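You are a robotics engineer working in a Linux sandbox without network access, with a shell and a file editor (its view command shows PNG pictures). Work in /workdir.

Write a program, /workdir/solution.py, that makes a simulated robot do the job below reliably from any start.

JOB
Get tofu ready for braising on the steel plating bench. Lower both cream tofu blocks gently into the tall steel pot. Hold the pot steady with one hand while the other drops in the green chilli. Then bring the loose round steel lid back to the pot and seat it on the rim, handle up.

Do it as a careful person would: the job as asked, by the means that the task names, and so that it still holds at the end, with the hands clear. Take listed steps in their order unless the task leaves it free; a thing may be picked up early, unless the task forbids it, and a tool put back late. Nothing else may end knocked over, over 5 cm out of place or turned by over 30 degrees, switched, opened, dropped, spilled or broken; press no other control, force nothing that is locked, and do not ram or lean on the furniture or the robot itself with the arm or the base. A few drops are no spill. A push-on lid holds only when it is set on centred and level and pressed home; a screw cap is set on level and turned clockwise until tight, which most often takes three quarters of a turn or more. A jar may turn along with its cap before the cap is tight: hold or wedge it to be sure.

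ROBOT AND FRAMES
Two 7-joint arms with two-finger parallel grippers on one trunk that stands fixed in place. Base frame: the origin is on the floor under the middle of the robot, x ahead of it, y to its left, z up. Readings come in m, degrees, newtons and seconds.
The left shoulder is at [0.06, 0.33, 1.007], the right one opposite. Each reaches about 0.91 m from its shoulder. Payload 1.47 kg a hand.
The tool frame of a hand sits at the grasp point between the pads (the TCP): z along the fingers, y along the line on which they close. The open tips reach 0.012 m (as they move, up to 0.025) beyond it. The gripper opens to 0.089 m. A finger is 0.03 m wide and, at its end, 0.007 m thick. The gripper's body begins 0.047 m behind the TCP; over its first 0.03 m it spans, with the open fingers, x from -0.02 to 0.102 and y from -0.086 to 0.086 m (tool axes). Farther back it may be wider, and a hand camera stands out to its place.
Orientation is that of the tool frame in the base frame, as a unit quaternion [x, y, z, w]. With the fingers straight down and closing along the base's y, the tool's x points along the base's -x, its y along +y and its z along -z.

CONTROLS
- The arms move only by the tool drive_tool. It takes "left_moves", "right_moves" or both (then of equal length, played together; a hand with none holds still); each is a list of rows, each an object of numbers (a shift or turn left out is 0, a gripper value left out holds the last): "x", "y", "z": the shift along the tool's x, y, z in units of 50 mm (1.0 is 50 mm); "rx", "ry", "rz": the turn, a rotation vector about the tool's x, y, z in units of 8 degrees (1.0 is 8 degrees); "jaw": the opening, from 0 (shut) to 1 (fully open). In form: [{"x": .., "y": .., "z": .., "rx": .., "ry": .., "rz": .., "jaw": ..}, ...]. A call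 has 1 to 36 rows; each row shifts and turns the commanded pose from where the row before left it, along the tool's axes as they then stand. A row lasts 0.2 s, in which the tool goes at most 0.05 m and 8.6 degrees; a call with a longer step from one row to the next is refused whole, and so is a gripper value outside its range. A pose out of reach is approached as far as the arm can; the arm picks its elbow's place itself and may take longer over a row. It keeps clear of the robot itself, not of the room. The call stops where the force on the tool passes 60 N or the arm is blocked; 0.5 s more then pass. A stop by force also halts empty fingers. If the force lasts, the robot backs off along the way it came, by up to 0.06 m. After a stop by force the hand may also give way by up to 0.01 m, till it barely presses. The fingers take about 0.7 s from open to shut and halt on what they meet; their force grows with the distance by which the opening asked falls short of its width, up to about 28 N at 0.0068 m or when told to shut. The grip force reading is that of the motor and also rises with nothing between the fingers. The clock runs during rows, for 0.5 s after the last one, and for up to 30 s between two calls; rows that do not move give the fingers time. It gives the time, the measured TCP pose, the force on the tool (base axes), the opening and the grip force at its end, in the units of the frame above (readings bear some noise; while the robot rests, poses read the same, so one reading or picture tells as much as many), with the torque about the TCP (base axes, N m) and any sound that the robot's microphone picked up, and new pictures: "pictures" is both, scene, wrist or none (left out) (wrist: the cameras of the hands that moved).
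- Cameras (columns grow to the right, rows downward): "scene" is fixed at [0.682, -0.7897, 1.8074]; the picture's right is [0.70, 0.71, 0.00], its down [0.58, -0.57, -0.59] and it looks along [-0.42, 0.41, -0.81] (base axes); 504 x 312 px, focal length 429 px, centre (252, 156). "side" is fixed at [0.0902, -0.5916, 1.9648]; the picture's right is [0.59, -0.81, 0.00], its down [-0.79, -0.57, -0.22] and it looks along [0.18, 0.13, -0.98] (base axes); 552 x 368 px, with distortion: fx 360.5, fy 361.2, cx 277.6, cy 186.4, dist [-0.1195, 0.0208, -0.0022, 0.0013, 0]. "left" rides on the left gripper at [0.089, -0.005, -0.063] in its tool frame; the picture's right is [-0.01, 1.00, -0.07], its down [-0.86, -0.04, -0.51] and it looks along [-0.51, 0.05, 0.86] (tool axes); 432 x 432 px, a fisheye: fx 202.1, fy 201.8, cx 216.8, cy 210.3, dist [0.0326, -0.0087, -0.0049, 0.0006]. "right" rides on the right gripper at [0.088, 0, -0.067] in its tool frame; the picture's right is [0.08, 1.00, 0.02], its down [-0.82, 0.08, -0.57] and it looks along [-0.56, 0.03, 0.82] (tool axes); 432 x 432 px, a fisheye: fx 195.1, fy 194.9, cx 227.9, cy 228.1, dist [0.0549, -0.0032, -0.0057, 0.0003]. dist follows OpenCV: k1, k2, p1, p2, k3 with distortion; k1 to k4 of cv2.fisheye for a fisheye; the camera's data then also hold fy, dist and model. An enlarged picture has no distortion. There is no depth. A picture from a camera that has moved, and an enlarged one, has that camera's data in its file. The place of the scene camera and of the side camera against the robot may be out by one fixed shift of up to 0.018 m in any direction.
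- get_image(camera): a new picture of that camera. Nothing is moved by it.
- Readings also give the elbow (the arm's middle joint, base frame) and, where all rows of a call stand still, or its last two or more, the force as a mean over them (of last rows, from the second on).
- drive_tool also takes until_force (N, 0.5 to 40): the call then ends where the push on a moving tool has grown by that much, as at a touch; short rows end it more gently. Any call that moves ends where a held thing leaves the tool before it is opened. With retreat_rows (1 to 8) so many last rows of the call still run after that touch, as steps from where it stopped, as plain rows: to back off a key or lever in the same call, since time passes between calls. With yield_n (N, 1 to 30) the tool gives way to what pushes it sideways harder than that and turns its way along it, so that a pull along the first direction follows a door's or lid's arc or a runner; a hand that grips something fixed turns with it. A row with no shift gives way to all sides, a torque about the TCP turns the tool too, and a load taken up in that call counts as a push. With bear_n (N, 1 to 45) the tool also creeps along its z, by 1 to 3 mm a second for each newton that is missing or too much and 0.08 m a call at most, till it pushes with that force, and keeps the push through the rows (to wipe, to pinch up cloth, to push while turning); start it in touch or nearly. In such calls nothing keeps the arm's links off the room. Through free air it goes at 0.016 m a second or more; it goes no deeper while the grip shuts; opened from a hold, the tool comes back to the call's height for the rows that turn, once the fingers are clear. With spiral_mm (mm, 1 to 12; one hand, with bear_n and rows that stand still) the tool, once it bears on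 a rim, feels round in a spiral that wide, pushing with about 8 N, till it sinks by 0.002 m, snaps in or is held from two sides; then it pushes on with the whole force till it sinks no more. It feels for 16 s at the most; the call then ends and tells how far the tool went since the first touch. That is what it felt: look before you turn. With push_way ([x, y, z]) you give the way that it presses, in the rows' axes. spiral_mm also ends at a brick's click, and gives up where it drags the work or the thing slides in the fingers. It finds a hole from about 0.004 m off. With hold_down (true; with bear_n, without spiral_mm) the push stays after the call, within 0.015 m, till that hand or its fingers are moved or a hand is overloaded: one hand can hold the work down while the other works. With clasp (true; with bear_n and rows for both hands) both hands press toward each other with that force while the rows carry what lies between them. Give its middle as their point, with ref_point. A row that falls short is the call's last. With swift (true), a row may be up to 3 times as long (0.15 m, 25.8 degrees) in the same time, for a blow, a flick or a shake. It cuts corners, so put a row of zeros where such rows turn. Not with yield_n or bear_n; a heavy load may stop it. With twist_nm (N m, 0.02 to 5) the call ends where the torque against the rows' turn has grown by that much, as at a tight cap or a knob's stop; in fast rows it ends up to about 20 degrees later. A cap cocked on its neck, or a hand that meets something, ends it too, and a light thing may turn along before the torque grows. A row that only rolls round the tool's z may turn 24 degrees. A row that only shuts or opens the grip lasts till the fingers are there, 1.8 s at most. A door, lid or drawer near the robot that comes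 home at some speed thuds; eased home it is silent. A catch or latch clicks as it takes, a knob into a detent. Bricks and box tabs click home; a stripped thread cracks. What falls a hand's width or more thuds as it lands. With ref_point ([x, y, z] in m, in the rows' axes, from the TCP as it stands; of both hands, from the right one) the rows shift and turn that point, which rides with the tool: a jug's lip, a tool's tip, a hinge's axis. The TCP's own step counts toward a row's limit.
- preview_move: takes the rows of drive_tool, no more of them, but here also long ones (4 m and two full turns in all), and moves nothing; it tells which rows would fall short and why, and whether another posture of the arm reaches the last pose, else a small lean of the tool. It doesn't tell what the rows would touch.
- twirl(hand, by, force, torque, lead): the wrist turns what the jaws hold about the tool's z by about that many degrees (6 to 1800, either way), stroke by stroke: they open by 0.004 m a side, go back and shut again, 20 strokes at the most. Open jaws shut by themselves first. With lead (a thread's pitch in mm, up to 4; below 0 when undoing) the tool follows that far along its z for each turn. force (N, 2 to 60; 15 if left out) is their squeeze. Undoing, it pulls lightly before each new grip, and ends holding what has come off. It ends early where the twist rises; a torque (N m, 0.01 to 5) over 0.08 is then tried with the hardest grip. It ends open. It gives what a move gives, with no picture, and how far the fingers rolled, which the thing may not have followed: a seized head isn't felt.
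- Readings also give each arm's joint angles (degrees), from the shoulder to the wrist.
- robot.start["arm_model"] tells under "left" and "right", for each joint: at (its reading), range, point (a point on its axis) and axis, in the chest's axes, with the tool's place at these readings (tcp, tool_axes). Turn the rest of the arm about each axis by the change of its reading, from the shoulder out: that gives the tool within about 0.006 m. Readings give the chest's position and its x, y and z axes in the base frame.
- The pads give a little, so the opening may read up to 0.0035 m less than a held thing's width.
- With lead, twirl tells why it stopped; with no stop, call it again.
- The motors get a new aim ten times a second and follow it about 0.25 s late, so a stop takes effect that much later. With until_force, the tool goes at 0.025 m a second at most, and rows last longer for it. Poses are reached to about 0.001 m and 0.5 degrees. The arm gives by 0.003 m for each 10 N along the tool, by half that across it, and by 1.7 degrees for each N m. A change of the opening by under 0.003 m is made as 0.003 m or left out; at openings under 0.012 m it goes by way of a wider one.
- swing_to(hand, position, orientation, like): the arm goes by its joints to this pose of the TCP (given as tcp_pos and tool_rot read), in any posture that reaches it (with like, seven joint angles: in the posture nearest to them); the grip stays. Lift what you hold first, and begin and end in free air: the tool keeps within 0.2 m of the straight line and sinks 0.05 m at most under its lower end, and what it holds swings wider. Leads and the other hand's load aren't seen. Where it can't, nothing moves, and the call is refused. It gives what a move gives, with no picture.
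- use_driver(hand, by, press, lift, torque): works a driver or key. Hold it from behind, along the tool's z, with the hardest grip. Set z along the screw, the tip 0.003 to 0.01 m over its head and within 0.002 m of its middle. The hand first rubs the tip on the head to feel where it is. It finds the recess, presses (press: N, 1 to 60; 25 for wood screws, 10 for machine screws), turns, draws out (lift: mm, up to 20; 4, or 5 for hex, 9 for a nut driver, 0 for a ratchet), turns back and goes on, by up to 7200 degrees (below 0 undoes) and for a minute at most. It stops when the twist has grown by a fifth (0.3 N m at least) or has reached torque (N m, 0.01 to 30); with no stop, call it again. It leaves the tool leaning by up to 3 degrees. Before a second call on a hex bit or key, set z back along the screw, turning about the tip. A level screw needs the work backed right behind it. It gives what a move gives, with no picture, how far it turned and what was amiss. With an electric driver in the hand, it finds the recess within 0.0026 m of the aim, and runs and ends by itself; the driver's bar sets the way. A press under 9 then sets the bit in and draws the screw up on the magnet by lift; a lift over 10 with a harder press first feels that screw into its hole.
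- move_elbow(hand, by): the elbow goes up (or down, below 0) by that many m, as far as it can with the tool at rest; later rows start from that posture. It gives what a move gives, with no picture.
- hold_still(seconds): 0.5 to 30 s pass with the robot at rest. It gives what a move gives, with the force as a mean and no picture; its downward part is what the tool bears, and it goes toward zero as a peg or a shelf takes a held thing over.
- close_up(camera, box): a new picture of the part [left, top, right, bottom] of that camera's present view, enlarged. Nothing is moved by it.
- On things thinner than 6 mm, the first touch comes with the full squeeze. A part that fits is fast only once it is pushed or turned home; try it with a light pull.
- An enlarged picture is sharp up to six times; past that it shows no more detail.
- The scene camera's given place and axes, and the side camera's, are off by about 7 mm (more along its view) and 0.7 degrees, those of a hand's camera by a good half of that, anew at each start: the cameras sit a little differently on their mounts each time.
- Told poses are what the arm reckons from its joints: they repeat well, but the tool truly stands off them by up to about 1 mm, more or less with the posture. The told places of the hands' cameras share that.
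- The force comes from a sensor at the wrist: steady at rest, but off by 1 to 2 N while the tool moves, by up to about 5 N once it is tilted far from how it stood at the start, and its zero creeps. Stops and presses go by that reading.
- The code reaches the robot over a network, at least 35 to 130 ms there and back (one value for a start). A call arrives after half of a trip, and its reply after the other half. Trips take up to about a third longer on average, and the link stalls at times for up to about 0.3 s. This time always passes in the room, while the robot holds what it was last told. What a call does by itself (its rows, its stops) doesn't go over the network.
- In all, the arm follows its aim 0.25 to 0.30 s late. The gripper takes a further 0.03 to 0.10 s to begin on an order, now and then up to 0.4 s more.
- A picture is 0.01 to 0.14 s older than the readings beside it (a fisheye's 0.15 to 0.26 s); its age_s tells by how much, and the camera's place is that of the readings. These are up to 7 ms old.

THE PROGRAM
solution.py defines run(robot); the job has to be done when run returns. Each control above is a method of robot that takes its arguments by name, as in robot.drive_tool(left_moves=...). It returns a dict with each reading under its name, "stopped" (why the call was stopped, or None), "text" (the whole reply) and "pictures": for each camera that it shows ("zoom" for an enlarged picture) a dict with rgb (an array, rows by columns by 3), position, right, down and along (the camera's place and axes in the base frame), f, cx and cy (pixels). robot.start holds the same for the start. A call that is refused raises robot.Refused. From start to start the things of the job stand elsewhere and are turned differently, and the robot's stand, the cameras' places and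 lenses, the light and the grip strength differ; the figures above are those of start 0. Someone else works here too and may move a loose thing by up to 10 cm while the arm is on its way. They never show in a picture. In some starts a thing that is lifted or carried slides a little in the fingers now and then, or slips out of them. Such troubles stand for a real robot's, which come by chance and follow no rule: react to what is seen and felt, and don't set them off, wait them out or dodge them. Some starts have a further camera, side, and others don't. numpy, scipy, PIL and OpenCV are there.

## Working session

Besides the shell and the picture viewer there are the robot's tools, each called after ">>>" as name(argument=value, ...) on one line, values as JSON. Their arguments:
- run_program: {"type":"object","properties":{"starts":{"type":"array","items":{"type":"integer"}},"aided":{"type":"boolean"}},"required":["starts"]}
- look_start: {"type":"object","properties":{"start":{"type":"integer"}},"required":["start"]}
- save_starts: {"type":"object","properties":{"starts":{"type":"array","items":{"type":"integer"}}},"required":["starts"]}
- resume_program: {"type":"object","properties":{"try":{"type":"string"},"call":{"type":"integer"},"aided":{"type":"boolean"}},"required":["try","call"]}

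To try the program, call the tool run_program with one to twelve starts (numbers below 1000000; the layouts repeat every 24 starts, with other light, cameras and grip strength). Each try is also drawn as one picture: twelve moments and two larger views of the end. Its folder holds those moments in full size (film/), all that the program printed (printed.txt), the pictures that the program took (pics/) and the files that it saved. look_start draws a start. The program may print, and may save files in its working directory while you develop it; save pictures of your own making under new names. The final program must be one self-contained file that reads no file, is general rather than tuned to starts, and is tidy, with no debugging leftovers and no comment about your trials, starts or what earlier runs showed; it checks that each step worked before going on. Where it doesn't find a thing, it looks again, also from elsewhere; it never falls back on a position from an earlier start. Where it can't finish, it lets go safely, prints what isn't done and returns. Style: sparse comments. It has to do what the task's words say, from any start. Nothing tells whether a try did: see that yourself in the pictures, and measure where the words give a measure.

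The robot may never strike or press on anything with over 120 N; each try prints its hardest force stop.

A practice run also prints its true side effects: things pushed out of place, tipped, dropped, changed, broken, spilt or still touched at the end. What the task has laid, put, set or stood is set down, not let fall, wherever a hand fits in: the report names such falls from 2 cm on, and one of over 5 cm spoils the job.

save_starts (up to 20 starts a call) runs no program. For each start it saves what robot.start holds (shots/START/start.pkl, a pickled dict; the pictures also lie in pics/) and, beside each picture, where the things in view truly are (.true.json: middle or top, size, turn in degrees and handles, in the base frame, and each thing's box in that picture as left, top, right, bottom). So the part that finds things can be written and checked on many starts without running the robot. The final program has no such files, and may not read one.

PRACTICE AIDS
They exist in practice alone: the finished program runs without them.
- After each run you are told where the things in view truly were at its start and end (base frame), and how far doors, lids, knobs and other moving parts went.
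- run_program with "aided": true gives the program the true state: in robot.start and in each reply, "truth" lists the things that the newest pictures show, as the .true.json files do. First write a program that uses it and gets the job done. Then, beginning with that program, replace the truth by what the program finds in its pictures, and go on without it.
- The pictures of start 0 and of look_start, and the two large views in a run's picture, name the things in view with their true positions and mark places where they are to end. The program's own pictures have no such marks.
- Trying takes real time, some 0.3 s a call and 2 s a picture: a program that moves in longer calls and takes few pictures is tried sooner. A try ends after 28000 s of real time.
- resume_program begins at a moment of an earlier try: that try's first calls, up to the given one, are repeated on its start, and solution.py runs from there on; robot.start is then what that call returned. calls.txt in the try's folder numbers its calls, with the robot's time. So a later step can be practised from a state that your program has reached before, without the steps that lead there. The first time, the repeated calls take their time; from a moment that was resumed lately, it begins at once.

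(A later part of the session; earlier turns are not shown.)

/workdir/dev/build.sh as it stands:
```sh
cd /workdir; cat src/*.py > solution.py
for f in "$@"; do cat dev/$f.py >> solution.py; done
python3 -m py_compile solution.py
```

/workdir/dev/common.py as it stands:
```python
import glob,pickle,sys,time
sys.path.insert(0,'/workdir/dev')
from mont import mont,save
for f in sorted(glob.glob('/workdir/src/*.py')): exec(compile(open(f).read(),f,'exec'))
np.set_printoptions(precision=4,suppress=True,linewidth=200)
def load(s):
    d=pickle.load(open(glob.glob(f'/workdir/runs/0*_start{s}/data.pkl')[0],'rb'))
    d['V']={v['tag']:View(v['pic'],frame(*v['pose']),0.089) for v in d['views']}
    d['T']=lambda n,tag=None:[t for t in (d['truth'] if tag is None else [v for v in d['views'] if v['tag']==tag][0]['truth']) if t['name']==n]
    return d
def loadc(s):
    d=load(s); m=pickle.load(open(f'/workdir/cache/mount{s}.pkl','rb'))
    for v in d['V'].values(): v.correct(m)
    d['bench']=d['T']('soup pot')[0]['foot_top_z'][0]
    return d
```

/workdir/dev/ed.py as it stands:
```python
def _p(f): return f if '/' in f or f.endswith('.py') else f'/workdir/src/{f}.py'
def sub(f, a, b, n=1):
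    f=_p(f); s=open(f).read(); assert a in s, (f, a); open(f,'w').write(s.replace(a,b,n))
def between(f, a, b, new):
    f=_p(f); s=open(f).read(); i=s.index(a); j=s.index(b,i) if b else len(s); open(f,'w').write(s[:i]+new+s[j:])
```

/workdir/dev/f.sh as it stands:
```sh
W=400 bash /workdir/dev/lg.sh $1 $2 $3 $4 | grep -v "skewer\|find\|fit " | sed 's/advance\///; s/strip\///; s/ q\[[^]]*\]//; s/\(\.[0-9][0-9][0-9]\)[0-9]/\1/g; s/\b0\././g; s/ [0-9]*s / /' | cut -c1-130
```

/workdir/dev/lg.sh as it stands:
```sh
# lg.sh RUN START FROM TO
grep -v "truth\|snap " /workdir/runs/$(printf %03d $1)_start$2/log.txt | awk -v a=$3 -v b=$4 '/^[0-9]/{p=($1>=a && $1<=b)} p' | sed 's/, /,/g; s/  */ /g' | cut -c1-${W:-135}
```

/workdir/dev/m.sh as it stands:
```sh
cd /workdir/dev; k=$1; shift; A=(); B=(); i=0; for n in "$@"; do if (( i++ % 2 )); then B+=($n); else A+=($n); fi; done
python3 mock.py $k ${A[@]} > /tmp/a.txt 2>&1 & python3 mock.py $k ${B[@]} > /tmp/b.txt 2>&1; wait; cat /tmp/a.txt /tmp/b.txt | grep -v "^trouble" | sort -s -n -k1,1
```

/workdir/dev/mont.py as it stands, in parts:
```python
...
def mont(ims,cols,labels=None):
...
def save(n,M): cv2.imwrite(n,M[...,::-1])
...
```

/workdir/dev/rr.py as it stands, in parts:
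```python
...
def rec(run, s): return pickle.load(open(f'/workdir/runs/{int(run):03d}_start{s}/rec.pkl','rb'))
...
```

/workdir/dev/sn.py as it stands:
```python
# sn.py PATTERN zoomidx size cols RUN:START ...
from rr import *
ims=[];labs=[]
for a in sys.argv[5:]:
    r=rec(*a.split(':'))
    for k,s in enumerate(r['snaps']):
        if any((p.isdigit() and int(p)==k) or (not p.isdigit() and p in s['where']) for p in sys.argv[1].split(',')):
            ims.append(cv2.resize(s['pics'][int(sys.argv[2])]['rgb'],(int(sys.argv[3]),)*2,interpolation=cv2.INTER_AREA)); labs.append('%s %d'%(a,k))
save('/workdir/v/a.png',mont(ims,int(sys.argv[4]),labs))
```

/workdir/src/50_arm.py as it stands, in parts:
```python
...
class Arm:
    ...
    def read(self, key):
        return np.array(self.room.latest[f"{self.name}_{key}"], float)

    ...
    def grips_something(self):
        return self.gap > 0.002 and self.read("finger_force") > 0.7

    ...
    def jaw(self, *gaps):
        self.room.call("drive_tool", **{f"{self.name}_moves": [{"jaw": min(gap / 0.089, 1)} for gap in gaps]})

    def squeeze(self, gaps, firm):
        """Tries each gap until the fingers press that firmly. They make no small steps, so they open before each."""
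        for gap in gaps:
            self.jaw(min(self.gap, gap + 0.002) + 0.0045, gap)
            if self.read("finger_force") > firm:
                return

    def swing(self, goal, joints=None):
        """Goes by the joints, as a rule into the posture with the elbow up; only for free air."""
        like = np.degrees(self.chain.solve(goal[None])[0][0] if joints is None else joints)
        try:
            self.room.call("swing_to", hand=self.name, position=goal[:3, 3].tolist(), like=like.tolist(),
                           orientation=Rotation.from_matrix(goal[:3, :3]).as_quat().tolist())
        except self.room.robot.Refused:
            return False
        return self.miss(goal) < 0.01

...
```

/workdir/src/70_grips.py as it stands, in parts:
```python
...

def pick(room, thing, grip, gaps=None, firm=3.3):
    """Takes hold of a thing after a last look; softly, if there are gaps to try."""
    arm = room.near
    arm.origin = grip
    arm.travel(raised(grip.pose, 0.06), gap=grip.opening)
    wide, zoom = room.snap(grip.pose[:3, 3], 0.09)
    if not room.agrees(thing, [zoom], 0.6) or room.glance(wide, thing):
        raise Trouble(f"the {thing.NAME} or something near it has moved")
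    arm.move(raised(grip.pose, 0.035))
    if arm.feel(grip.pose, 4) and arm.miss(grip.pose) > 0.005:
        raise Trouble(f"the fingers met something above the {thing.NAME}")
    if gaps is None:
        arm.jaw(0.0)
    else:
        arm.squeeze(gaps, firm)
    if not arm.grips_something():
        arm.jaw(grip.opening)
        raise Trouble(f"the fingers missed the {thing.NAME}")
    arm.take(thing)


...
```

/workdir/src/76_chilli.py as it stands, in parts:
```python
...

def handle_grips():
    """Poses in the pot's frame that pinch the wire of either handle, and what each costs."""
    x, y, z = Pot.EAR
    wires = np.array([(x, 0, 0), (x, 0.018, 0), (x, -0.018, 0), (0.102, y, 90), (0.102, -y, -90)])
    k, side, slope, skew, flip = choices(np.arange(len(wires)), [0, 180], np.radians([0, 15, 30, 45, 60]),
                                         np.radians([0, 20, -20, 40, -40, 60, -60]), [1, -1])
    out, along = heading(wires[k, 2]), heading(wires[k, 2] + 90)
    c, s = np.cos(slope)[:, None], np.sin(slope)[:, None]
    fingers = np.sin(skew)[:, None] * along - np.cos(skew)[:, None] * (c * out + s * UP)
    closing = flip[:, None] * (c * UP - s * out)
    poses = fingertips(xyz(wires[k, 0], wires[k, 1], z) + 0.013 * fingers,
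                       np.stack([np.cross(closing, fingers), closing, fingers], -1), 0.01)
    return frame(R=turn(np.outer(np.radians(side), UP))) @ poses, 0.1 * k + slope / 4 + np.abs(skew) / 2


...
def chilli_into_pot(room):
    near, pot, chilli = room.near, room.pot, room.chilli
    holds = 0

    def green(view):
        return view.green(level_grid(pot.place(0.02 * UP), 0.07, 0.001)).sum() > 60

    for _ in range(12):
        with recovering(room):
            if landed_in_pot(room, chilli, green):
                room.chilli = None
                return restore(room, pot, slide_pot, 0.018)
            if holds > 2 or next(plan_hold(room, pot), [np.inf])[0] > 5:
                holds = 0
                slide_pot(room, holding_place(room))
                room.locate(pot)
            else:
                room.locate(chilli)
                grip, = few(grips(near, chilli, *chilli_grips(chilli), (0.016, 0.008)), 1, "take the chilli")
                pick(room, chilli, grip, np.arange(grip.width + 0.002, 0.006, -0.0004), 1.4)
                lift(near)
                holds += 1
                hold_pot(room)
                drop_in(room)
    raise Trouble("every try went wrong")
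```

>>> run_program(starts=[192,193,195,196,200,204,210,215], aided=true)

```text
start 192: the program ran to its end; ended at 692 s after 357 calls; force stops 0; side effects: none; picture: runs/115_start192/film.png
truly, at the start (base frame, m): tofu block middle [0.524, -0.366, 0.834]; soup pot middle [0.385, -0.459, 0.909], turned 83.0 degrees; tofu block middle [0.623, -0.277, 0.834]; chilli middle [0.562, -0.183, 0.829], turned -128.0 degrees; pot lid middle [0.065, -0.669, 0.839], turned -112.0 degrees
truly, at the end (base frame, m): tofu block middle [0.397, -0.427, 0.859]; soup pot middle [0.385, -0.457, 0.909], turned 82.0 degrees; tofu block middle [0.371, -0.484, 0.85]; chilli middle [0.355, -0.439, 0.833], turned 61.0 degrees; pot lid middle [0.385, -0.457, 1.019], turned 80.0 degrees
truly, parts that move: induction plate heat dial turns from 210 (shut) to 0 (open) degrees: 210 at the start, 210 to 210 on the way, 210 at the end
212: fingers missed the tofu block.

start 193: the program ran to its end; ended at 527 s after 286 calls; force stops 0; side effects: chilli broken; picture: runs/115_start193/film.png
truly, at the start (base frame, m): tofu block middle [0.534, -0.345, 0.827]; soup pot middle [0.403, -0.518, 0.902], turned 144.0 degrees; tofu block middle [0.629, -0.252, 0.827]; chilli middle [0.536, -0.165, 0.822], turned -124.0 degrees; pot lid middle [0.159, -0.637, 0.832], turned 115.0 degrees
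truly, at the end (base frame, m): tofu block middle [0.432, -0.501, 0.852]; soup pot middle [0.402, -0.518, 0.902], turned 144.0 degrees; tofu block middle [0.374, -0.536, 0.852]; chilli middle [0.403, -0.514, 0.822], turned 117.0 degrees; pot lid middle [0.404, -0.519, 1.012], turned 140.0 degrees
truly, parts that move: induction plate heat dial turns from 210 (shut) to 0 (open) degrees: 210 at the start, 210 to 210 on the way, 210 at the end; microwave time dial turns from 0 (shut) to 330 (open) degrees: 0 at the start, 0 to 0 on the way, 0 at the end

start 195: the program ran to its end; ended at 563 s after 307 calls; force stops 0; side effects: none; picture: runs/115_start195/film.png
truly, at the start (base frame, m): tofu block middle [0.557, -0.275, 0.833]; soup pot middle [0.424, -0.371, 0.908], turned 125.0 degrees; tofu block middle [0.644, -0.175, 0.833]; chilli middle [0.56, -0.065, 0.828], turned 129.0 degrees; pot lid middle [0.262, -0.527, 0.838], turned 159.0 degrees
truly, at the end (base frame, m): tofu block middle [0.44, -0.341, 0.858]; soup pot middle [0.424, -0.37, 0.908], turned 125.0 degrees; tofu block middle [0.408, -0.398, 0.858]; chilli middle [0.434, -0.361, 0.894], turned 154.0 degrees; pot lid middle [0.423, -0.369, 1.018], turned 120.0 degrees
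truly, parts that move: induction plate heat dial turns from 210 (shut) to 0 (open) degrees: 210 at the start, 210 to 210 on the way, 210 at the end

start 196: the simulator could not run this start; take another

start 200: the program ran to its end; ended at 620 s after 346 calls; force stops 0; side effects: none; picture: runs/115_start200/film.png
truly, at the start (base frame, m): tofu block middle [0.547, -0.304, 0.835]; soup pot middle [0.452, -0.454, 0.91], turned 123.0 degrees; tofu block middle [0.632, -0.207, 0.836]; chilli middle [0.573, -0.16, 0.83], turned 24.0 degrees; pot lid middle [0.146, -0.641, 0.84], turned -106.0 degrees
truly, at the end (base frame, m): tofu block middle [0.482, -0.439, 0.86]; soup pot middle [0.451, -0.456, 0.91], turned 122.0 degrees; tofu block middle [0.426, -0.474, 0.86]; chilli middle [0.453, -0.446, 0.833], turned -65.0 degrees; pot lid middle [0.449, -0.455, 1.02], turned 120.0 degrees
truly, parts that move: induction plate heat dial turns from 210 (shut) to 0 (open) degrees: 210 at the start, 210 to 210 on the way, 210 at the end; microwave time dial turns from 0 (shut) to 330 (open) degrees: 0 at the start, 0 to 0 on the way, 0 at the end; rice cooker lid latch turns from 0 (shut) to 20 (open) degrees: -0 at the start, -0 to -0 on the way, -0 at the end
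309: lid or something near it has moved.

start 204: the program ran to its end; ended at 758 s after 407 calls; force stops 0; side effects: none; picture: runs/115_start204/film.png
truly, at the start (base frame, m): tofu block middle [0.508, -0.411, 0.844]; soup pot middle [0.401, -0.507, 0.919], turned -47.0 degrees; tofu block middle [0.612, -0.323, 0.845]; chilli middle [0.673, -0.225, 0.839], turned -160.0 degrees; pot lid middle [0.1, -0.675, 0.849], turned -179.0 degrees
truly, at the end (base frame, m): tofu block middle [0.432, -0.492, 0.869]; soup pot middle [0.401, -0.509, 0.919], turned -48.0 degrees; tofu block middle [0.373, -0.524, 0.86]; chilli middle [0.386, -0.483, 0.879], turned 141.0 degrees; pot lid middle [0.405, -0.51, 1.029], turned 130.0 degrees
truly, parts that move: induction plate heat dial turns from 210 (shut) to 0 (open) degrees: 210 at the start, 210 to 210 on the way, 210 at the end; rice cooker lid latch turns from 0 (shut) to 20 (open) degrees: -0 at the start, -0 to -0 on the way, -0 at the end; rice cooker lid turns from 0 (shut) to 88 (open) degrees: -0 at the start, -0 to -0 on the way, -0 at the end; microwave time dial turns from 0 (shut) to 330 (open) degrees: 0 at the start, 0 to 0 on the way, 0 at the end; fan switch turns from 0 (shut) to 34 (open) degrees: -0 at the start, -0 to -0 on the way, -0 at the end

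start 210: the program ran to its end; ended at 567 s after 289 calls; force stops 0; side effects: none; picture: runs/115_start210/film.png
truly, at the start (base frame, m): tofu block middle [0.531, -0.388, 0.826]; soup pot middle [0.434, -0.552, 0.901], turned 139.0 degrees; tofu block middle [0.621, -0.294, 0.827]; chilli middle [0.574, -0.16, 0.821], turned 47.0 degrees; pot lid middle [0.192, -0.633, 0.831], turned 160.0 degrees
truly, at the end (base frame, m): tofu block middle [0.467, -0.537, 0.851]; soup pot middle [0.434, -0.552, 0.901], turned 139.0 degrees; tofu block middle [0.407, -0.572, 0.842]; chilli middle [0.414, -0.534, 0.86], turned 129.0 degrees; pot lid middle [0.435, -0.553, 1.011], turned -40.0 degrees
truly, parts that move: induction plate heat dial turns from 210 (shut) to 0 (open) degrees: 210 at the start, 210 to 210 on the way, 210 at the end; microwave time dial turns from 0 (shut) to 330 (open) degrees: 0 at the start, 0 to 0 on the way, 0 at the end

start 215: the program ran to its end; ended at 648 s after 332 calls; force stops 0; side effects: none; picture: runs/115_start215/film.png
truly, at the start (base frame, m): tofu block middle [0.559, -0.263, 0.843]; soup pot middle [0.475, -0.398, 0.918], turned -41.0 degrees; tofu block middle [0.638, -0.16, 0.843]; chilli middle [0.624, -0.041, 0.838], turned -172.0 degrees; pot lid middle [0.193, -0.637, 0.848], turned 88.0 degrees
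truly, at the end (base frame, m): tofu block middle [0.491, -0.366, 0.868]; soup pot middle [0.48, -0.397, 0.918], turned -40.0 degrees; tofu block middle [0.469, -0.424, 0.858]; chilli middle [0.498, -0.418, 0.875], turned -15.0 degrees; pot lid middle [0.481, -0.397, 1.028], turned 140.0 degrees
truly, parts that move: induction plate heat dial turns from 210 (shut) to 0 (open) degrees: 210 at the start, 210 to 210 on the way, 210 at the end
66: right hand lost what it held.
```

```bash
cd /workdir; ls -la runs/115_start196 runs/103_start172 2>&1 | head; bash dev/f.sh 115 193 0 400 | grep -n "push_off\|wipe\|squeeze\|drop_in\|hold_pot\|weight" | cut -d: -f2- | cut -c1-120 | tail -62
```

```text
ls: cannot access 'runs/115_start196': No such file or directory
ls: cannot access 'runs/103_start172': No such file or directory
60 rearrange/pick/squeeze/jaw r[.516,-.327,.842] F[.5,-.5,.1] g44.5/3.6 
79 lower/pick/squeeze/jaw r[.472,-.321,.886] F[.1,-.1,.3] g27.2/2.9 
80 lower/pick/squeeze/jaw r[.472,-.321,.886] F[-.1,.1,.4] g26.4/3.6 
 weight right 5.2
 weight left -.0
 weight right 2.8
119 shed/push_off/move r[.655,-.232,.971] F[-.9,.3,-2.4] g10.0/.1 
120 shed/push_off/move r[.632,-.266,.917] F[-.9,.6,-2.0] g10.0/.0 
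121 shed/push_off r[.652,-.220,.879] F[-1.2,.5,-2.3] g9.2/.1 
122 shed/wipe/move l[.726,-.120,1.057] F[.0,-.6,-1.5] g17.9/27.2 
 weight left 1.3
 weight left 1.4
 weight left 1.5
157 rearrange/pick/squeeze/jaw r[.649,-.195,.842] F[.7,-.7,.6] g44.9/4.5 
176 lower/pick/squeeze/jaw r[.445,-.323,.885] F[.1,-.4,.1] g26.0/4.3 
208 pick/squeeze/jaw r[.526,-.181,.839] F[-.1,-.2,-.1] g19.2/.2 
209 pick/squeeze/jaw r[.526,-.181,.839] F[.2,-.2,.1] g19.2/.2 
210 pick/squeeze/jaw r[.526,-.181,.839] F[.4,-.3,.0] g17.9/.1 
211 pick/squeeze/jaw r[.526,-.181,.839] F[.4,-.1,.1] g17.9/.0 
212 pick/squeeze/jaw r[.526,-.181,.839] F[-.1,-.3,.2] g17.9/.1 
213 pick/squeeze/jaw r[.526,-.181,.839] F[.1,-.2,.2] g17.2/.7 
214 pick/squeeze/jaw r[.526,-.181,.839] F[.0,-.4,.2] g17.5/.3 
215 pick/squeeze/jaw r[.526,-.181,.839] F[.3,-.3,.1] g17.2/.9 
216 pick/squeeze/jaw r[.526,-.181,.839] F[-.1,-.2,.2] g16.8/1.4 
217 pick/squeeze/jaw r[.526,-.181,.839] F[-.1,-.3,.0] g15.2/.1 the held thing left the tool
218 pick/squeeze/jaw r[.526,-.181,.839] F[.1,-.1,-.1] g14.8/.0 
219 pick/squeeze/jaw r[.526,-.181,.839] F[.1,-.3,-.1] g14.8/.1 
220 pick/squeeze/jaw r[.526,-.181,.839] F[.0,.0,.1] g14.8/.1 
221 pick/squeeze/jaw r[.526,-.181,.839] F[.2,-.4,-.3] g14.0/.0 
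222 pick/squeeze/jaw r[.526,-.181,.839] F[.2,.0,.0] g14.0/.1 
223 pick/squeeze/jaw r[.526,-.181,.839] F[.2,-.3,.0] g13.3/.6 
224 pick/squeeze/jaw r[.526,-.181,.839] F[.1,-.2,-.1] g13.3/.4 
225 pick/squeeze/jaw r[.526,-.181,.839] F[.2,-.3,.2] g12.7/1.2 
226 pick/squeeze/jaw r[.526,-.181,.839] F[-.1,-.5,-.2] g12.7/.8 
227 pick/squeeze/jaw r[.526,-.181,.839] F[.1,-.4,-.1] g12.0/.0 the held thing left the tool
228 pick/squeeze/jaw r[.526,-.181,.839] F[.2,-.2,.0] g11.2/.1 
229 pick/squeeze/jaw r[.526,-.181,.839] F[.1,-.3,.0] g11.2/.0 
230 pick/squeeze/jaw r[.526,-.181,.839] F[-.2,-.2,.0] g10.0/.2 
231 pick/squeeze/jaw r[.526,-.181,.839] F[.1,-.3,-.2] g10.0/.1 
232 pick/squeeze/jaw r[.526,-.181,.839] F[.3,-.4,.0] g10.0/.2 
233 pick/squeeze/jaw r[.526,-.181,.839] F[.2,-.3,-.1] g9.6/1.9 
235 hold_pot/locate/inspect/look/travel r[.266,-.600,1.116] F[.1,-.1,-.5] g9.6/2.0 
239 hold_pot/travel l[.292,-.380,.971] F[.0,-.2,-.2] g30.4/.2 
243 hold_pot/feel/move l[.306,-.438,.959] F[.0,-.5,-.4] g30.4/.0 
244 hold_pot/jaw l[.306,-.439,.959] F[1.4,-.6,-.3] g8.8/27.4 
245 drop_in/travel r[.378,-.519,1.045] F[.0,-.1,.1] g9.6/2.0 
246 drop_in/feel/move r[.379,-.519,.974] F[-.2,-.3,-.2] g9.6/2.5 
247 drop_in/let_go/jaw r[.379,-.519,.974] F[.0,-.3,.0] g28.3/.1 
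248 drop_in/let_go/move r[.378,-.519,1.052] F[-.1,-.7,.1] g28.3/.1 
249 drop_in/withdraw/jaw l[.305,-.439,.959] F[-.2,-.4,-.4] g29.6/.1 
250 drop_in/withdraw/move l[.292,-.382,.970] F[-.4,-.8,-.1] g29.6/.1 
251 drop_in/withdraw/park/travel l[.329,.330,1.248] F[-.2,.1,-.1] g29.6/.2 
```

```bash
cd /workdir; grep -n "SOUND" runs/115_start193/log.txt | head; grep "truth" runs/115_start193/log.txt | grep -o "('chilli[^)]*)" | uniq; grep "fit chilli" runs/115_start193/log.txt | tail -3; for s in 192 195 200 204 210 215; do tac runs/115_start$s/log.txt | awk '/hold_pot/{h=1} h&&/pick\/feel/{exit} h&&/squeeze/{print}' | tac | grep -o " g[0-9./]*" | tr -d 'g\n'; echo; done; cd dev; cat > t_g.py <<'E'
from rr import *
ims=[];labs=[]
for a in '115:193 115:192 103:168'.split():
    r=rec(*a.split(':')); k=[k for k,s in enumerate(r['snaps']) if 'hold_pot' in s['where']][0]
    ims.append(cv2.resize(r['snaps'][k-1]['pics'][1]['rgb'],(300,300))); labs.append(a)
    ims.append(cv2.resize(r['snaps'][k]['pics'][0]['rgb'][130:330,120:320],(300,300))); labs.append(a)
save('/workdir/v/a.png',mont(ims[::2]+ims[1::2],3,labs[::2]*2))
E
python3 t_g.py
```

```text
('chilli', [0.536, -0.165, 0.822], -124.0)
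('chilli', [0.287, -0.587, 1.104], -146.0)
('chilli', [0.286, -0.587, 1.104], -146.0)
('chilli', [0.403, -0.514, 0.823], 117.0)
('chilli', [0.403, -0.514, 0.822], 117.0)
   fit chilli [ 0.5359 -0.1638  0.8124] y-125 =1.81 d [-0.7  2.4  0. ] s0.963
   fit chilli [ 0.5359 -0.1639  0.8124] y-125 =1.84 d [-0.7  2.4  0. ] s0.963
   fit chilli [ 0.5359 -0.1668  0.8124] y-125 =1.79 d [-1.3 -1.8  0. ] s0.963
 19.5/0.1 18.7/0.0 18.5/0.0 18.5/0.0 17.5/0.7 17.5/0.7 17.5/1.7
 18.7/0.0 18.7/0.1 18.7/0.1 18.0/0.0 18.0/0.1 17.6/1.3 17.6/2.2
 18.8/0.0 18.8/0.1 18.0/0.1 18.0/0.0 17.6/0.6 17.6/2.0
 18.8/0.1 18.8/0.0 17.6/0.0 17.6/0.1 18.0/0.1 16.8/0.1 16.8/0.1 15.9/0.0 15.9/0.1 15.9/0.1 14.9/0.1 14.9/0.1 14.0/0.0 14.0/0.0 13.2/0.7 13.2/0.6 12.8/1.7
 18.0/0.0 18.0/0.0 18.0/0.0 17.5/1.8
 18.9/0.1 18.9/0.0 18.0/0.1 18.0/0.0 17.7/0.9 17.0/1.2 17.0/1.0 17.0/1.5
```

View /workdir/v/a.png

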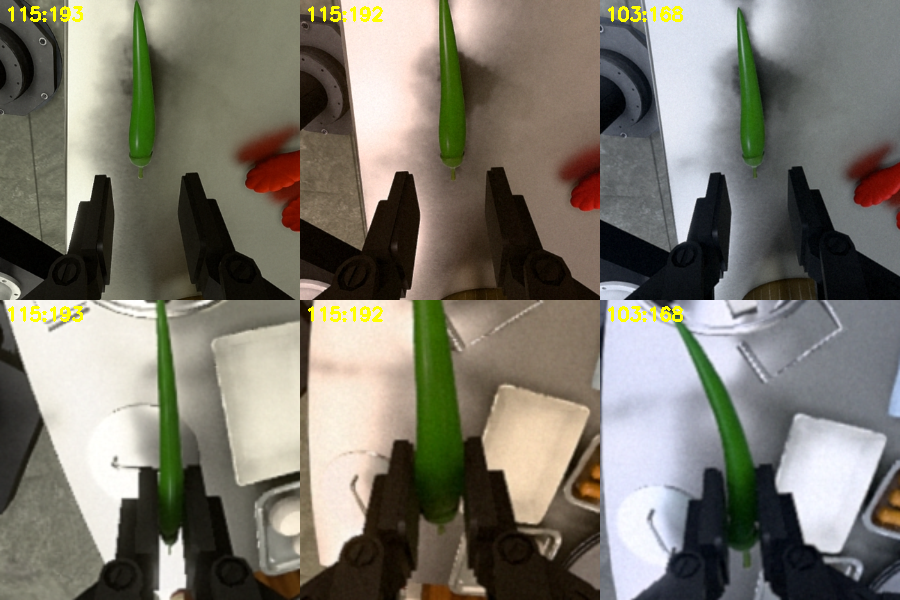

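```bash
cd /workdir; cat > dev/e_.py <<'E'
from ed import *
between('50_arm', "    def squeeze(", "    def swing(", '''    def squeeze(self, gaps, enough):
        """Tries each gap until the forces felt so far are enough. The fingers make no small steps, so they open before each."""
        forces = [0, 0]
        for gap in gaps:
            self.jaw(min(self.gap, gap + 0.002) + 0.0045, gap)
            forces.append(self.read("finger_force"))
            if enough(forces):
                return

''')
sub('50_arm', 'self.read("finger_force") > 0.7', 'self.read("finger_force") > 0.45')
sub('70_grips', "gaps=None, firm=3.3):", "gaps=None, enough=lambda forces: forces[-1] > 3.3):")
sub('70_grips', "arm.squeeze(gaps, firm)", "arm.squeeze(gaps, enough)")
sub('76_chilli', "-0.0004), 1.4)", "-0.0004), barely_pinched)")
sub('76_chilli', "def handle_grips(", '''def barely_pinched(forces):
    """The chilli doesn't give, and the jaws would crush it a few steps after their first touch."""
    return forces[-1] > (0.5 if max(forces[-4:-2]) > 0.25 else 1.1)


def handle_grips(''')
E
cd dev; python3 e_.py; cd ..; bash dev/f.sh 115 192 196 214 | cut -c1-120; grep -n "squeeze\|def \|^[a-zA-Z]" dev/mock.py | cut -c1-160 | head -50
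```

```text
196 rearrange/pick/travel r[.493,-.428,.908] F[-.6,.3,-.3] g62.0/.1 
200 rearrange/pick/move r[.492,-.428,.885] F[-.5,.8,-.6] g62.0/.1 
201 rearrange/pick/feel/move r[.492,-.428,.848] F[-.7,.0,-.3] g62.0/.0 
202 rearrange/pick/squeeze/jaw r[.492,-.428,.849] F[-.2,.5,-.6] g44.0/.2 
203 rearrange/pick/squeeze/jaw r[.492,-.428,.849] F[-.4,.4,-.6] g43.2/.3 
204 rearrange/pick/squeeze/jaw r[.492,-.428,.849] F[-.5,.4,-.6] g42.5/.4 
205 rearrange/pick/squeeze/jaw r[.492,-.428,.849] F[-.4,.5,-.4] g41.5/.2 
206 rearrange/pick/squeeze/jaw r[.492,-.428,.849] F[-.4,.5,-.6] g40.5/.1 
207 rearrange/pick/squeeze/jaw r[.492,-.428,.849] F[-.4,.4,-.6] g39.5/.4 
208 rearrange/pick/squeeze/jaw r[.492,-.428,.849] F[-.3,.6,-.6] g38.7/.1 
209 rearrange/pick/squeeze/jaw r[.492,-.428,.849] F[-.6,.5,-.3] g37.5/.4 
210 rearrange/pick/squeeze/jaw r[.492,-.428,.849] F[-.4,.5,-.6] g36.7/.3 
211 rearrange/pick/squeeze/jaw r[.492,-.428,.849] F[-.4,.4,-.5] g36.0/.6 
212 rearrange/pick/jaw r[.492,-.428,.849] F[-.4,.6,-.6] g62.0/.2 
!!! Trying again,since the fingers missed the tofu block.
213 recovering/clear_hands/let_go/jaw r[.492,-.428,.849] F[-.4,.7,-.6] g66.0/.1 
214 recovering/clear_hands/let_go/move r[.492,-.428,1.048] F[-1.0,.2,-.7] g66.0/.1 
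1:import os; os.environ['OMP_NUM_THREADS']=os.environ['OPENBLAS_NUM_THREADS']='1'
2:import common
3:from common import *
4:import traceback
5:class Mock:
7:    def __init__(s,start):
9:    def pose(s,h): return frame(s.st[h+'_tcp_pos'],Rotation.from_quat(s.st[h+'_tool_rot']).as_matrix())
10:    def set(s,h,T,q=None):
15:    def drive_tool(s,left_moves=None,right_moves=None,**k):
24:    def swing_to(s,hand,position,orientation,like):
26:    def hold_still(s,seconds): return s.st
27:OUT=[]
28:def say(x): OUT.append(x)
29:def world(n):
44:Room.snap=lambda s,*a:[None,None]
45:Room.spot=lambda s,*a,**k:True
46:Room.glance=lambda s,*a:None
47:Room.agrees=lambda s,*a:True
48:common.print=lambda x:say('!'+x[20:])
49:common.fit=lambda t,*a,**k:(t,9)
50:def trace(name,show=lambda a,r:''):
53:    def g(*a,**k):
58:trace('nudge_tongs'); trace('lower'); trace('slide_pot',lambda a,r:'%s y%d'%(a[1][:2,3].round(2),azimuth(a[1][:3,0])));trace('hold_pot',lambda a,r:'%.1f'%nex
60:def p(room,thing,grip,*a,**k): say('<%s %.1f>'%(thing.NAME[:3],grip.cost)); return _p(room,thing,grip,*a,**k)
61:common.pick=p
63:def r(s,start,j,goal,*a,**k):
67:common.landed_in_pot=lambda room,t,shown: norm(t.foot-room.pot.foot)<.09 and (t is room.chilli or shown(None) or True)
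68:common.find=lambda *a:[]
69:Arm.route=r
70:if __name__=='__main__':
```

>>> save_starts(starts=[196])

```text
start 196: the simulator could not run this start; take another
```

```bash
cd /workdir; awk '/^196 /{f=1} f&&/snap/{print; exit}' runs/115_start192/log.txt; awk '/^190 /{f=1} /^222 /{exit} f&&/find tofu|truth|snap/' runs/115_start192/log.txt | sed "s/('soup[^)]*)//; s/('chilli[^)]*)//; s/('pot lid[^)]*)//" | cut -c1-200; cd dev; python3 sn.py rearrange/pick 1 220 5 115:192 115:193 115:195 115:204
```

```text
   snap 29 advance/rearrange/pick
```

View /workdir/v/a.png

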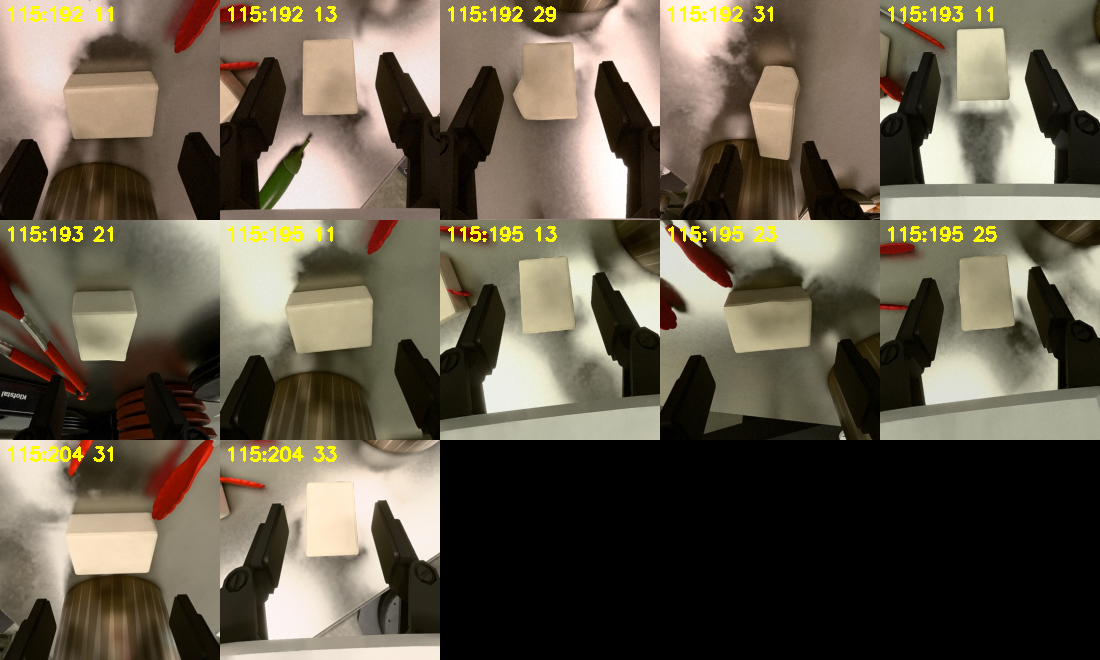

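```bash
cd /workdir; grep -c barely_pinched src/76_chilli.py; grep -q "common.shed" dev/mock.py || sed -i 's/^common.find=lambda \*a:\[\]/common.find=lambda *a:[]\n_sh=common.shed; common.shed=lambda *a:_sh(*a) or True/' dev/mock.py; bash dev/build.sh; cp solution.py bak/v116.py; bash dev/m.sh tcl 3 17 | cut -c1-200; bash dev/build.sh hooks
```

```text
2
3 <tof 0.2> <tof 0.0> sw <tof 0.1> lower <pot 0.1> slide[ 0.37 -0.37] y124 <ton 0.6> sw <tof 0.4> <tof 0.0> lower <pot 0.1> slide[ 0.42 -0.37] y124 <chi 0.0> hold_0.6 <lid 0.3> | 36s 1246rows
17 <tof 0.4> sw <tof 0.0> lower <ton 0.1> sw <tof 0.1> sw <tof 0.0> lower <chi 1.3> hold_0.6 sw <lid 0.1> | 11s 958rows
```

>>> run_program(starts=[217,218,220,221,222,225,226,229,230,232,237,238], aided=true)

```text
start 217: the program ran to its end; ended at 512 s after 267 calls; force stops 0; side effects: none; picture: runs/117_start217/film.png
truly, at the start (base frame, m): tofu block middle [0.534, -0.345, 0.827]; soup pot middle [0.403, -0.518, 0.902], turned 144.0 degrees; tofu block middle [0.629, -0.252, 0.827]; chilli middle [0.536, -0.165, 0.822], turned -124.0 degrees; pot lid middle [0.159, -0.637, 0.832], turned 115.0 degrees
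truly, at the end (base frame, m): tofu block middle [0.435, -0.501, 0.852]; soup pot middle [0.403, -0.518, 0.902], turned 144.0 degrees; tofu block middle [0.372, -0.534, 0.852]; chilli middle [0.411, -0.52, 0.827], turned -55.0 degrees; pot lid middle [0.403, -0.518, 1.012], turned 140.0 degrees
truly, parts that move: induction plate heat dial turns from 210 (shut) to 0 (open) degrees: 210 at the start, 210 to 210 on the way, 210 at the end; microwave time dial turns from 0 (shut) to 330 (open) degrees: 0 at the start, 0 to 0 on the way, 0 at the end

start 218: the program ran to its end; ended at 462 s after 259 calls; force stops 0; side effects: none; picture: runs/117_start218/film.png
truly, at the start (base frame, m): tofu block middle [0.541, -0.309, 0.84]; soup pot middle [0.427, -0.439, 0.915], turned -35.0 degrees; tofu block middle [0.634, -0.218, 0.84]; chilli middle [0.583, -0.355, 0.835], turned -139.0 degrees; pot lid middle [0.077, -0.688, 0.846], turned -39.0 degrees
truly, at the end (base frame, m): tofu block middle [0.397, -0.455, 0.866]; soup pot middle [0.426, -0.439, 0.915], turned -34.0 degrees; tofu block middle [0.456, -0.419, 0.866]; chilli middle [0.429, -0.438, 0.84], turned 124.0 degrees; pot lid middle [0.428, -0.437, 1.026], turned 150.0 degrees
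truly, parts that move: induction plate heat dial turns from 210 (shut) to 0 (open) degrees: 210 at the start, 210 to 210 on the way, 210 at the end; rice cooker lid latch turns from 0 (shut) to 20 (open) degrees: -0 at the start, -0 to -0 on the way, -0 at the end

start 220: the program ran to its end; ended at 570 s after 297 calls; force stops 0; side effects: none; picture: runs/117_start220/film.png
truly, at the start (base frame, m): tofu block middle [0.57, -0.334, 0.831]; soup pot middle [0.433, -0.391, 0.906], turned -39.0 degrees; tofu block middle [0.657, -0.239, 0.832]; chilli middle [0.671, -0.092, 0.826], turned -168.0 degrees; pot lid middle [0.208, -0.606, 0.836], turned -66.0 degrees
truly, at the end (base frame, m): tofu block middle [0.445, -0.36, 0.856]; soup pot middle [0.433, -0.391, 0.906], turned -39.0 degrees; tofu block middle [0.423, -0.422, 0.856]; chilli middle [0.435, -0.394, 0.829], turned 160.0 degrees; pot lid middle [0.434, -0.388, 1.016], turned -40.0 degrees
truly, parts that move: induction plate heat dial turns from 210 (shut) to 0 (open) degrees: 210 at the start, 210 to 210 on the way, 210 at the end; microwave time dial turns from 0 (shut) to 330 (open) degrees: 0 at the start, 0 to 0 on the way, 0 at the end

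start 221: the program ran to its end; ended at 537 s after 288 calls; force stops 0; side effects: none; picture: runs/117_start221/film.png
truly, at the start (base frame, m): tofu block middle [0.546, -0.352, 0.826]; soup pot middle [0.402, -0.486, 0.901], turned -34.0 degrees; tofu block middle [0.642, -0.262, 0.826]; chilli middle [0.44, -0.276, 0.821], turned 25.0 degrees; pot lid middle [0.114, -0.615, 0.831], turned 137.0 degrees
truly, at the end (base frame, m): tofu block middle [0.429, -0.474, 0.851]; soup pot middle [0.399, -0.49, 0.901], turned -35.0 degrees; tofu block middle [0.369, -0.509, 0.851]; chilli middle [0.404, -0.492, 0.892], turned 20.0 degrees; pot lid middle [0.399, -0.489, 1.011], turned 150.0 degrees
truly, parts that move: induction plate heat dial turns from 210 (shut) to 0 (open) degrees: 210 at the start, 210 to 210 on the way, 210 at the end
129: right hand lost what it held.
258: right hand lost what it held.

start 222: the program ran to its end; ended at 464 s after 249 calls; force stops 0; side effects: none; picture: runs/117_start222/film.png
truly, at the start (base frame, m): tofu block middle [0.576, -0.309, 0.83]; soup pot middle [0.415, -0.459, 0.905], turned 151.0 degrees; tofu block middle [0.667, -0.217, 0.83]; chilli middle [0.747, -0.196, 0.825], turned -11.0 degrees; pot lid middle [0.114, -0.646, 0.835], turned -147.0 degrees
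truly, at the end (base frame, m): tofu block middle [0.386, -0.475, 0.855]; soup pot middle [0.415, -0.459, 0.905], turned 151.0 degrees; tofu block middle [0.444, -0.442, 0.855]; chilli middle [0.414, -0.448, 0.828], turned 129.0 degrees; pot lid middle [0.418, -0.457, 1.015], turned 150.0 degrees
truly, parts that move: induction plate heat dial turns from 210 (shut) to 0 (open) degrees: 210 at the start, 210 to 210 on the way, 210 at the end; microwave time dial turns from 0 (shut) to 330 (open) degrees: 0 at the start, 0 to 0 on the way, 0 at the end

start 225: the program ran to its end; ended at 461 s after 247 calls; force stops 0; side effects: none; picture: runs/117_start225/film.png
truly, at the start (base frame, m): tofu block middle [0.519, -0.336, 0.827]; soup pot middle [0.409, -0.483, 0.902], turned 29.0 degrees; tofu block middle [0.611, -0.24, 0.827]; chilli middle [0.524, -0.222, 0.822], turned -56.0 degrees; pot lid middle [0.102, -0.614, 0.832], turned 131.0 degrees
truly, at the end (base frame, m): tofu block middle [0.441, -0.47, 0.852]; soup pot middle [0.413, -0.484, 0.902], turned 30.0 degrees; tofu block middle [0.383, -0.501, 0.852]; chilli middle [0.414, -0.482, 0.826], turned 120.0 degrees; pot lid middle [0.414, -0.484, 1.012], turned -150.0 degrees
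truly, parts that move: induction plate heat dial turns from 210 (shut) to 0 (open) degrees: 210 at the start, 210 to 210 on the way, 210 at the end
66: tofu block or something near it has moved.

start 226: the program ran to its end; ended at 521 s after 285 calls; force stops 0; side effects: none; picture: runs/117_start226/film.png
truly, at the start (base frame, m): tofu block middle [0.533, -0.396, 0.828]; soup pot middle [0.418, -0.536, 0.903], turned 128.0 degrees; tofu block middle [0.633, -0.31, 0.828]; chilli middle [0.514, -0.474, 0.823], turned -63.0 degrees; pot lid middle [0.157, -0.61, 0.833], turned -172.0 degrees
truly, at the end (base frame, m): tofu block middle [0.446, -0.459, 0.853]; soup pot middle [0.417, -0.475, 0.903], turned 126.0 degrees; tofu block middle [0.387, -0.492, 0.853]; chilli middle [0.514, -0.474, 0.823], turned -63.0 degrees; pot lid middle [0.157, -0.61, 0.833], turned -172.0 degrees
truly, parts that move: induction plate heat dial turns from 210 (shut) to 0 (open) degrees: 210 at the start, 210 to 210 on the way, 210 at the end; rice cooker lid latch turns from 0 (shut) to 20 (open) degrees: -0 at the start, -0 to -0 on the way, -0 at the end; rice cooker lid turns from 0 (shut) to 88 (open) degrees: -0 at the start, -0 to -0 on the way, -0 at the end; microwave time dial turns from 0 (shut) to 330 (open) degrees: 0 at the start, 0 to 0 on the way, 0 at the end
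240:re is no room to take the chilli.
244:re is no room to take the chilli.
248:re is no room to take the chilli.
252:re is no room to take the chilli.
Stopped, since every try went wrong. Not done: the chilli into the held pot; the lid onto the pot.

start 229: the program ran to its end; ended at 522 s after 277 calls; force stops 0; side effects: none; picture: runs/117_start229/film.png
truly, at the start (base frame, m): tofu block middle [0.549, -0.29, 0.831]; soup pot middle [0.422, -0.47, 0.906], turned -57.0 degrees; tofu block middle [0.632, -0.193, 0.832]; chilli middle [0.596, -0.1, 0.826], turned 159.0 degrees; pot lid middle [0.188, -0.627, 0.836], turned -142.0 degrees
truly, at the end (base frame, m): tofu block middle [0.453, -0.454, 0.856]; soup pot middle [0.422, -0.47, 0.906], turned -57.0 degrees; tofu block middle [0.393, -0.489, 0.856]; chilli middle [0.411, -0.446, 0.83], turned 35.0 degrees; pot lid middle [0.422, -0.469, 1.016], turned 120.0 degrees
truly, parts that move: induction plate heat dial turns from 210 (shut) to 0 (open) degrees: 210 at the start, 210 to 210 on the way, 210 at the end; microwave time dial turns from 0 (shut) to 330 (open) degrees: 0 at the start, 0 to 0 on the way, 0 at the end

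start 230: the program ran to its end; ended at 561 s after 301 calls; force stops 0; side effects: none; picture: runs/117_start230/film.png
truly, at the start (base frame, m): tofu block middle [0.565, -0.299, 0.827]; soup pot middle [0.384, -0.392, 0.902], turned -111.0 degrees; tofu block middle [0.648, -0.2, 0.829]; chilli middle [0.588, -0.092, 0.822], turned -142.0 degrees; pot lid middle [0.12, -0.682, 0.832], turned 57.0 degrees
truly, at the end (base frame, m): tofu block middle [0.389, -0.359, 0.853]; soup pot middle [0.385, -0.392, 0.902], turned -111.0 degrees; tofu block middle [0.38, -0.424, 0.852]; chilli middle [0.388, -0.396, 0.825], turned 0.0 degrees; pot lid middle [0.385, -0.395, 1.012], turned 69.0 degrees
truly, parts that move: induction plate heat dial turns from 210 (shut) to 0 (open) degrees: 210 at the start, 210 to 210 on the way, 210 at the end; microwave time dial turns from 0 (shut) to 330 (open) degrees: 0.2 at the start, 0.2 to 0.2 on the way, 0.2 at the end; rice cooker lid latch turns from 0 (shut) to 20 (open) degrees: -0 at the start, -0 to -0 on the way, -0 at the end

start 232: the program ran to its end; ended at 663 s after 364 calls; force stops 0; side effects: none; picture: runs/117_start232/film.png
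truly, at the start (base frame, m): tofu block middle [0.706, -0.182, 0.826]; soup pot middle [0.538, -0.264, 0.901], turned -167.0 degrees; tofu block middle [0.797, -0.091, 0.827]; chilli middle [0.707, -0.029, 0.821], turned 128.0 degrees; pot lid middle [0.272, -0.491, 0.832], turned -42.0 degrees
truly, at the end (base frame, m): tofu block middle [0.56, -0.235, 0.852]; soup pot middle [0.542, -0.262, 0.901], turned -168.0 degrees; tofu block middle [0.523, -0.297, 0.852]; chilli middle [0.547, -0.27, 0.826], turned -23.0 degrees; pot lid middle [0.543, -0.262, 1.012], turned 10.0 degrees
truly, parts that move: induction plate heat dial turns from 210 (shut) to 0 (open) degrees: 210 at the start, 210 to 210 on the way, 210 at the end

start 237: the program ran to its end; ended at 495 s after 260 calls; force stops 0; side effects: none; picture: runs/117_start237/film.png
truly, at the start (base frame, m): tofu block middle [0.348, -0.633, 0.844]; soup pot middle [0.152, -0.574, 0.919], turned 117.0 degrees; tofu block middle [0.477, -0.648, 0.844]; chilli middle [0.596, -0.58, 0.839], turned 58.0 degrees; pot lid middle [-0.066, -0.524, 0.849], turned 176.0 degrees
truly, at the end (base frame, m): tofu block middle [0.187, -0.56, 0.869]; soup pot middle [0.155, -0.571, 0.919], turned 116.0 degrees; tofu block middle [0.122, -0.582, 0.869]; chilli middle [0.15, -0.607, 0.844], turned -1.0 degrees; pot lid middle [0.154, -0.572, 1.029], turned 120.0 degrees
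truly, parts that move: induction plate heat dial turns from 210 (shut) to 0 (open) degrees: 210 at the start, 210 to 210 on the way, 210 at the end
230: right hand lost what it held.

start 238: the program ran to its end; ended at 823 s after 458 calls; force stops 0; side effects: none; picture: runs/117_start238/film.png
truly, at the start (base frame, m): tofu block middle [0.57, -0.284, 0.839]; soup pot middle [0.43, -0.391, 0.915], turned 58.0 degrees; tofu block middle [0.656, -0.186, 0.84]; chilli middle [0.694, -0.07, 0.835], turned 177.0 degrees; pot lid middle [0.234, -0.567, 0.845], turned 61.0 degrees
truly, at the end (base frame, m): tofu block middle [0.439, -0.362, 0.865]; soup pot middle [0.427, -0.393, 0.915], turned 59.0 degrees; tofu block middle [0.416, -0.425, 0.865]; chilli middle [0.423, -0.395, 0.839], turned 162.0 degrees; pot lid middle [0.43, -0.393, 1.025], turned 60.0 degrees
truly, parts that move: induction plate heat dial turns from 210 (shut) to 0 (open) degrees: 210 at the start, 210 to 210 on the way, 210 at the end; microwave time dial turns from 0 (shut) to 330 (open) degrees: 0 at the start, 0 to 0 on the way, 0 at the end
318: right hand is empty.
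366: right hand is empty.
```

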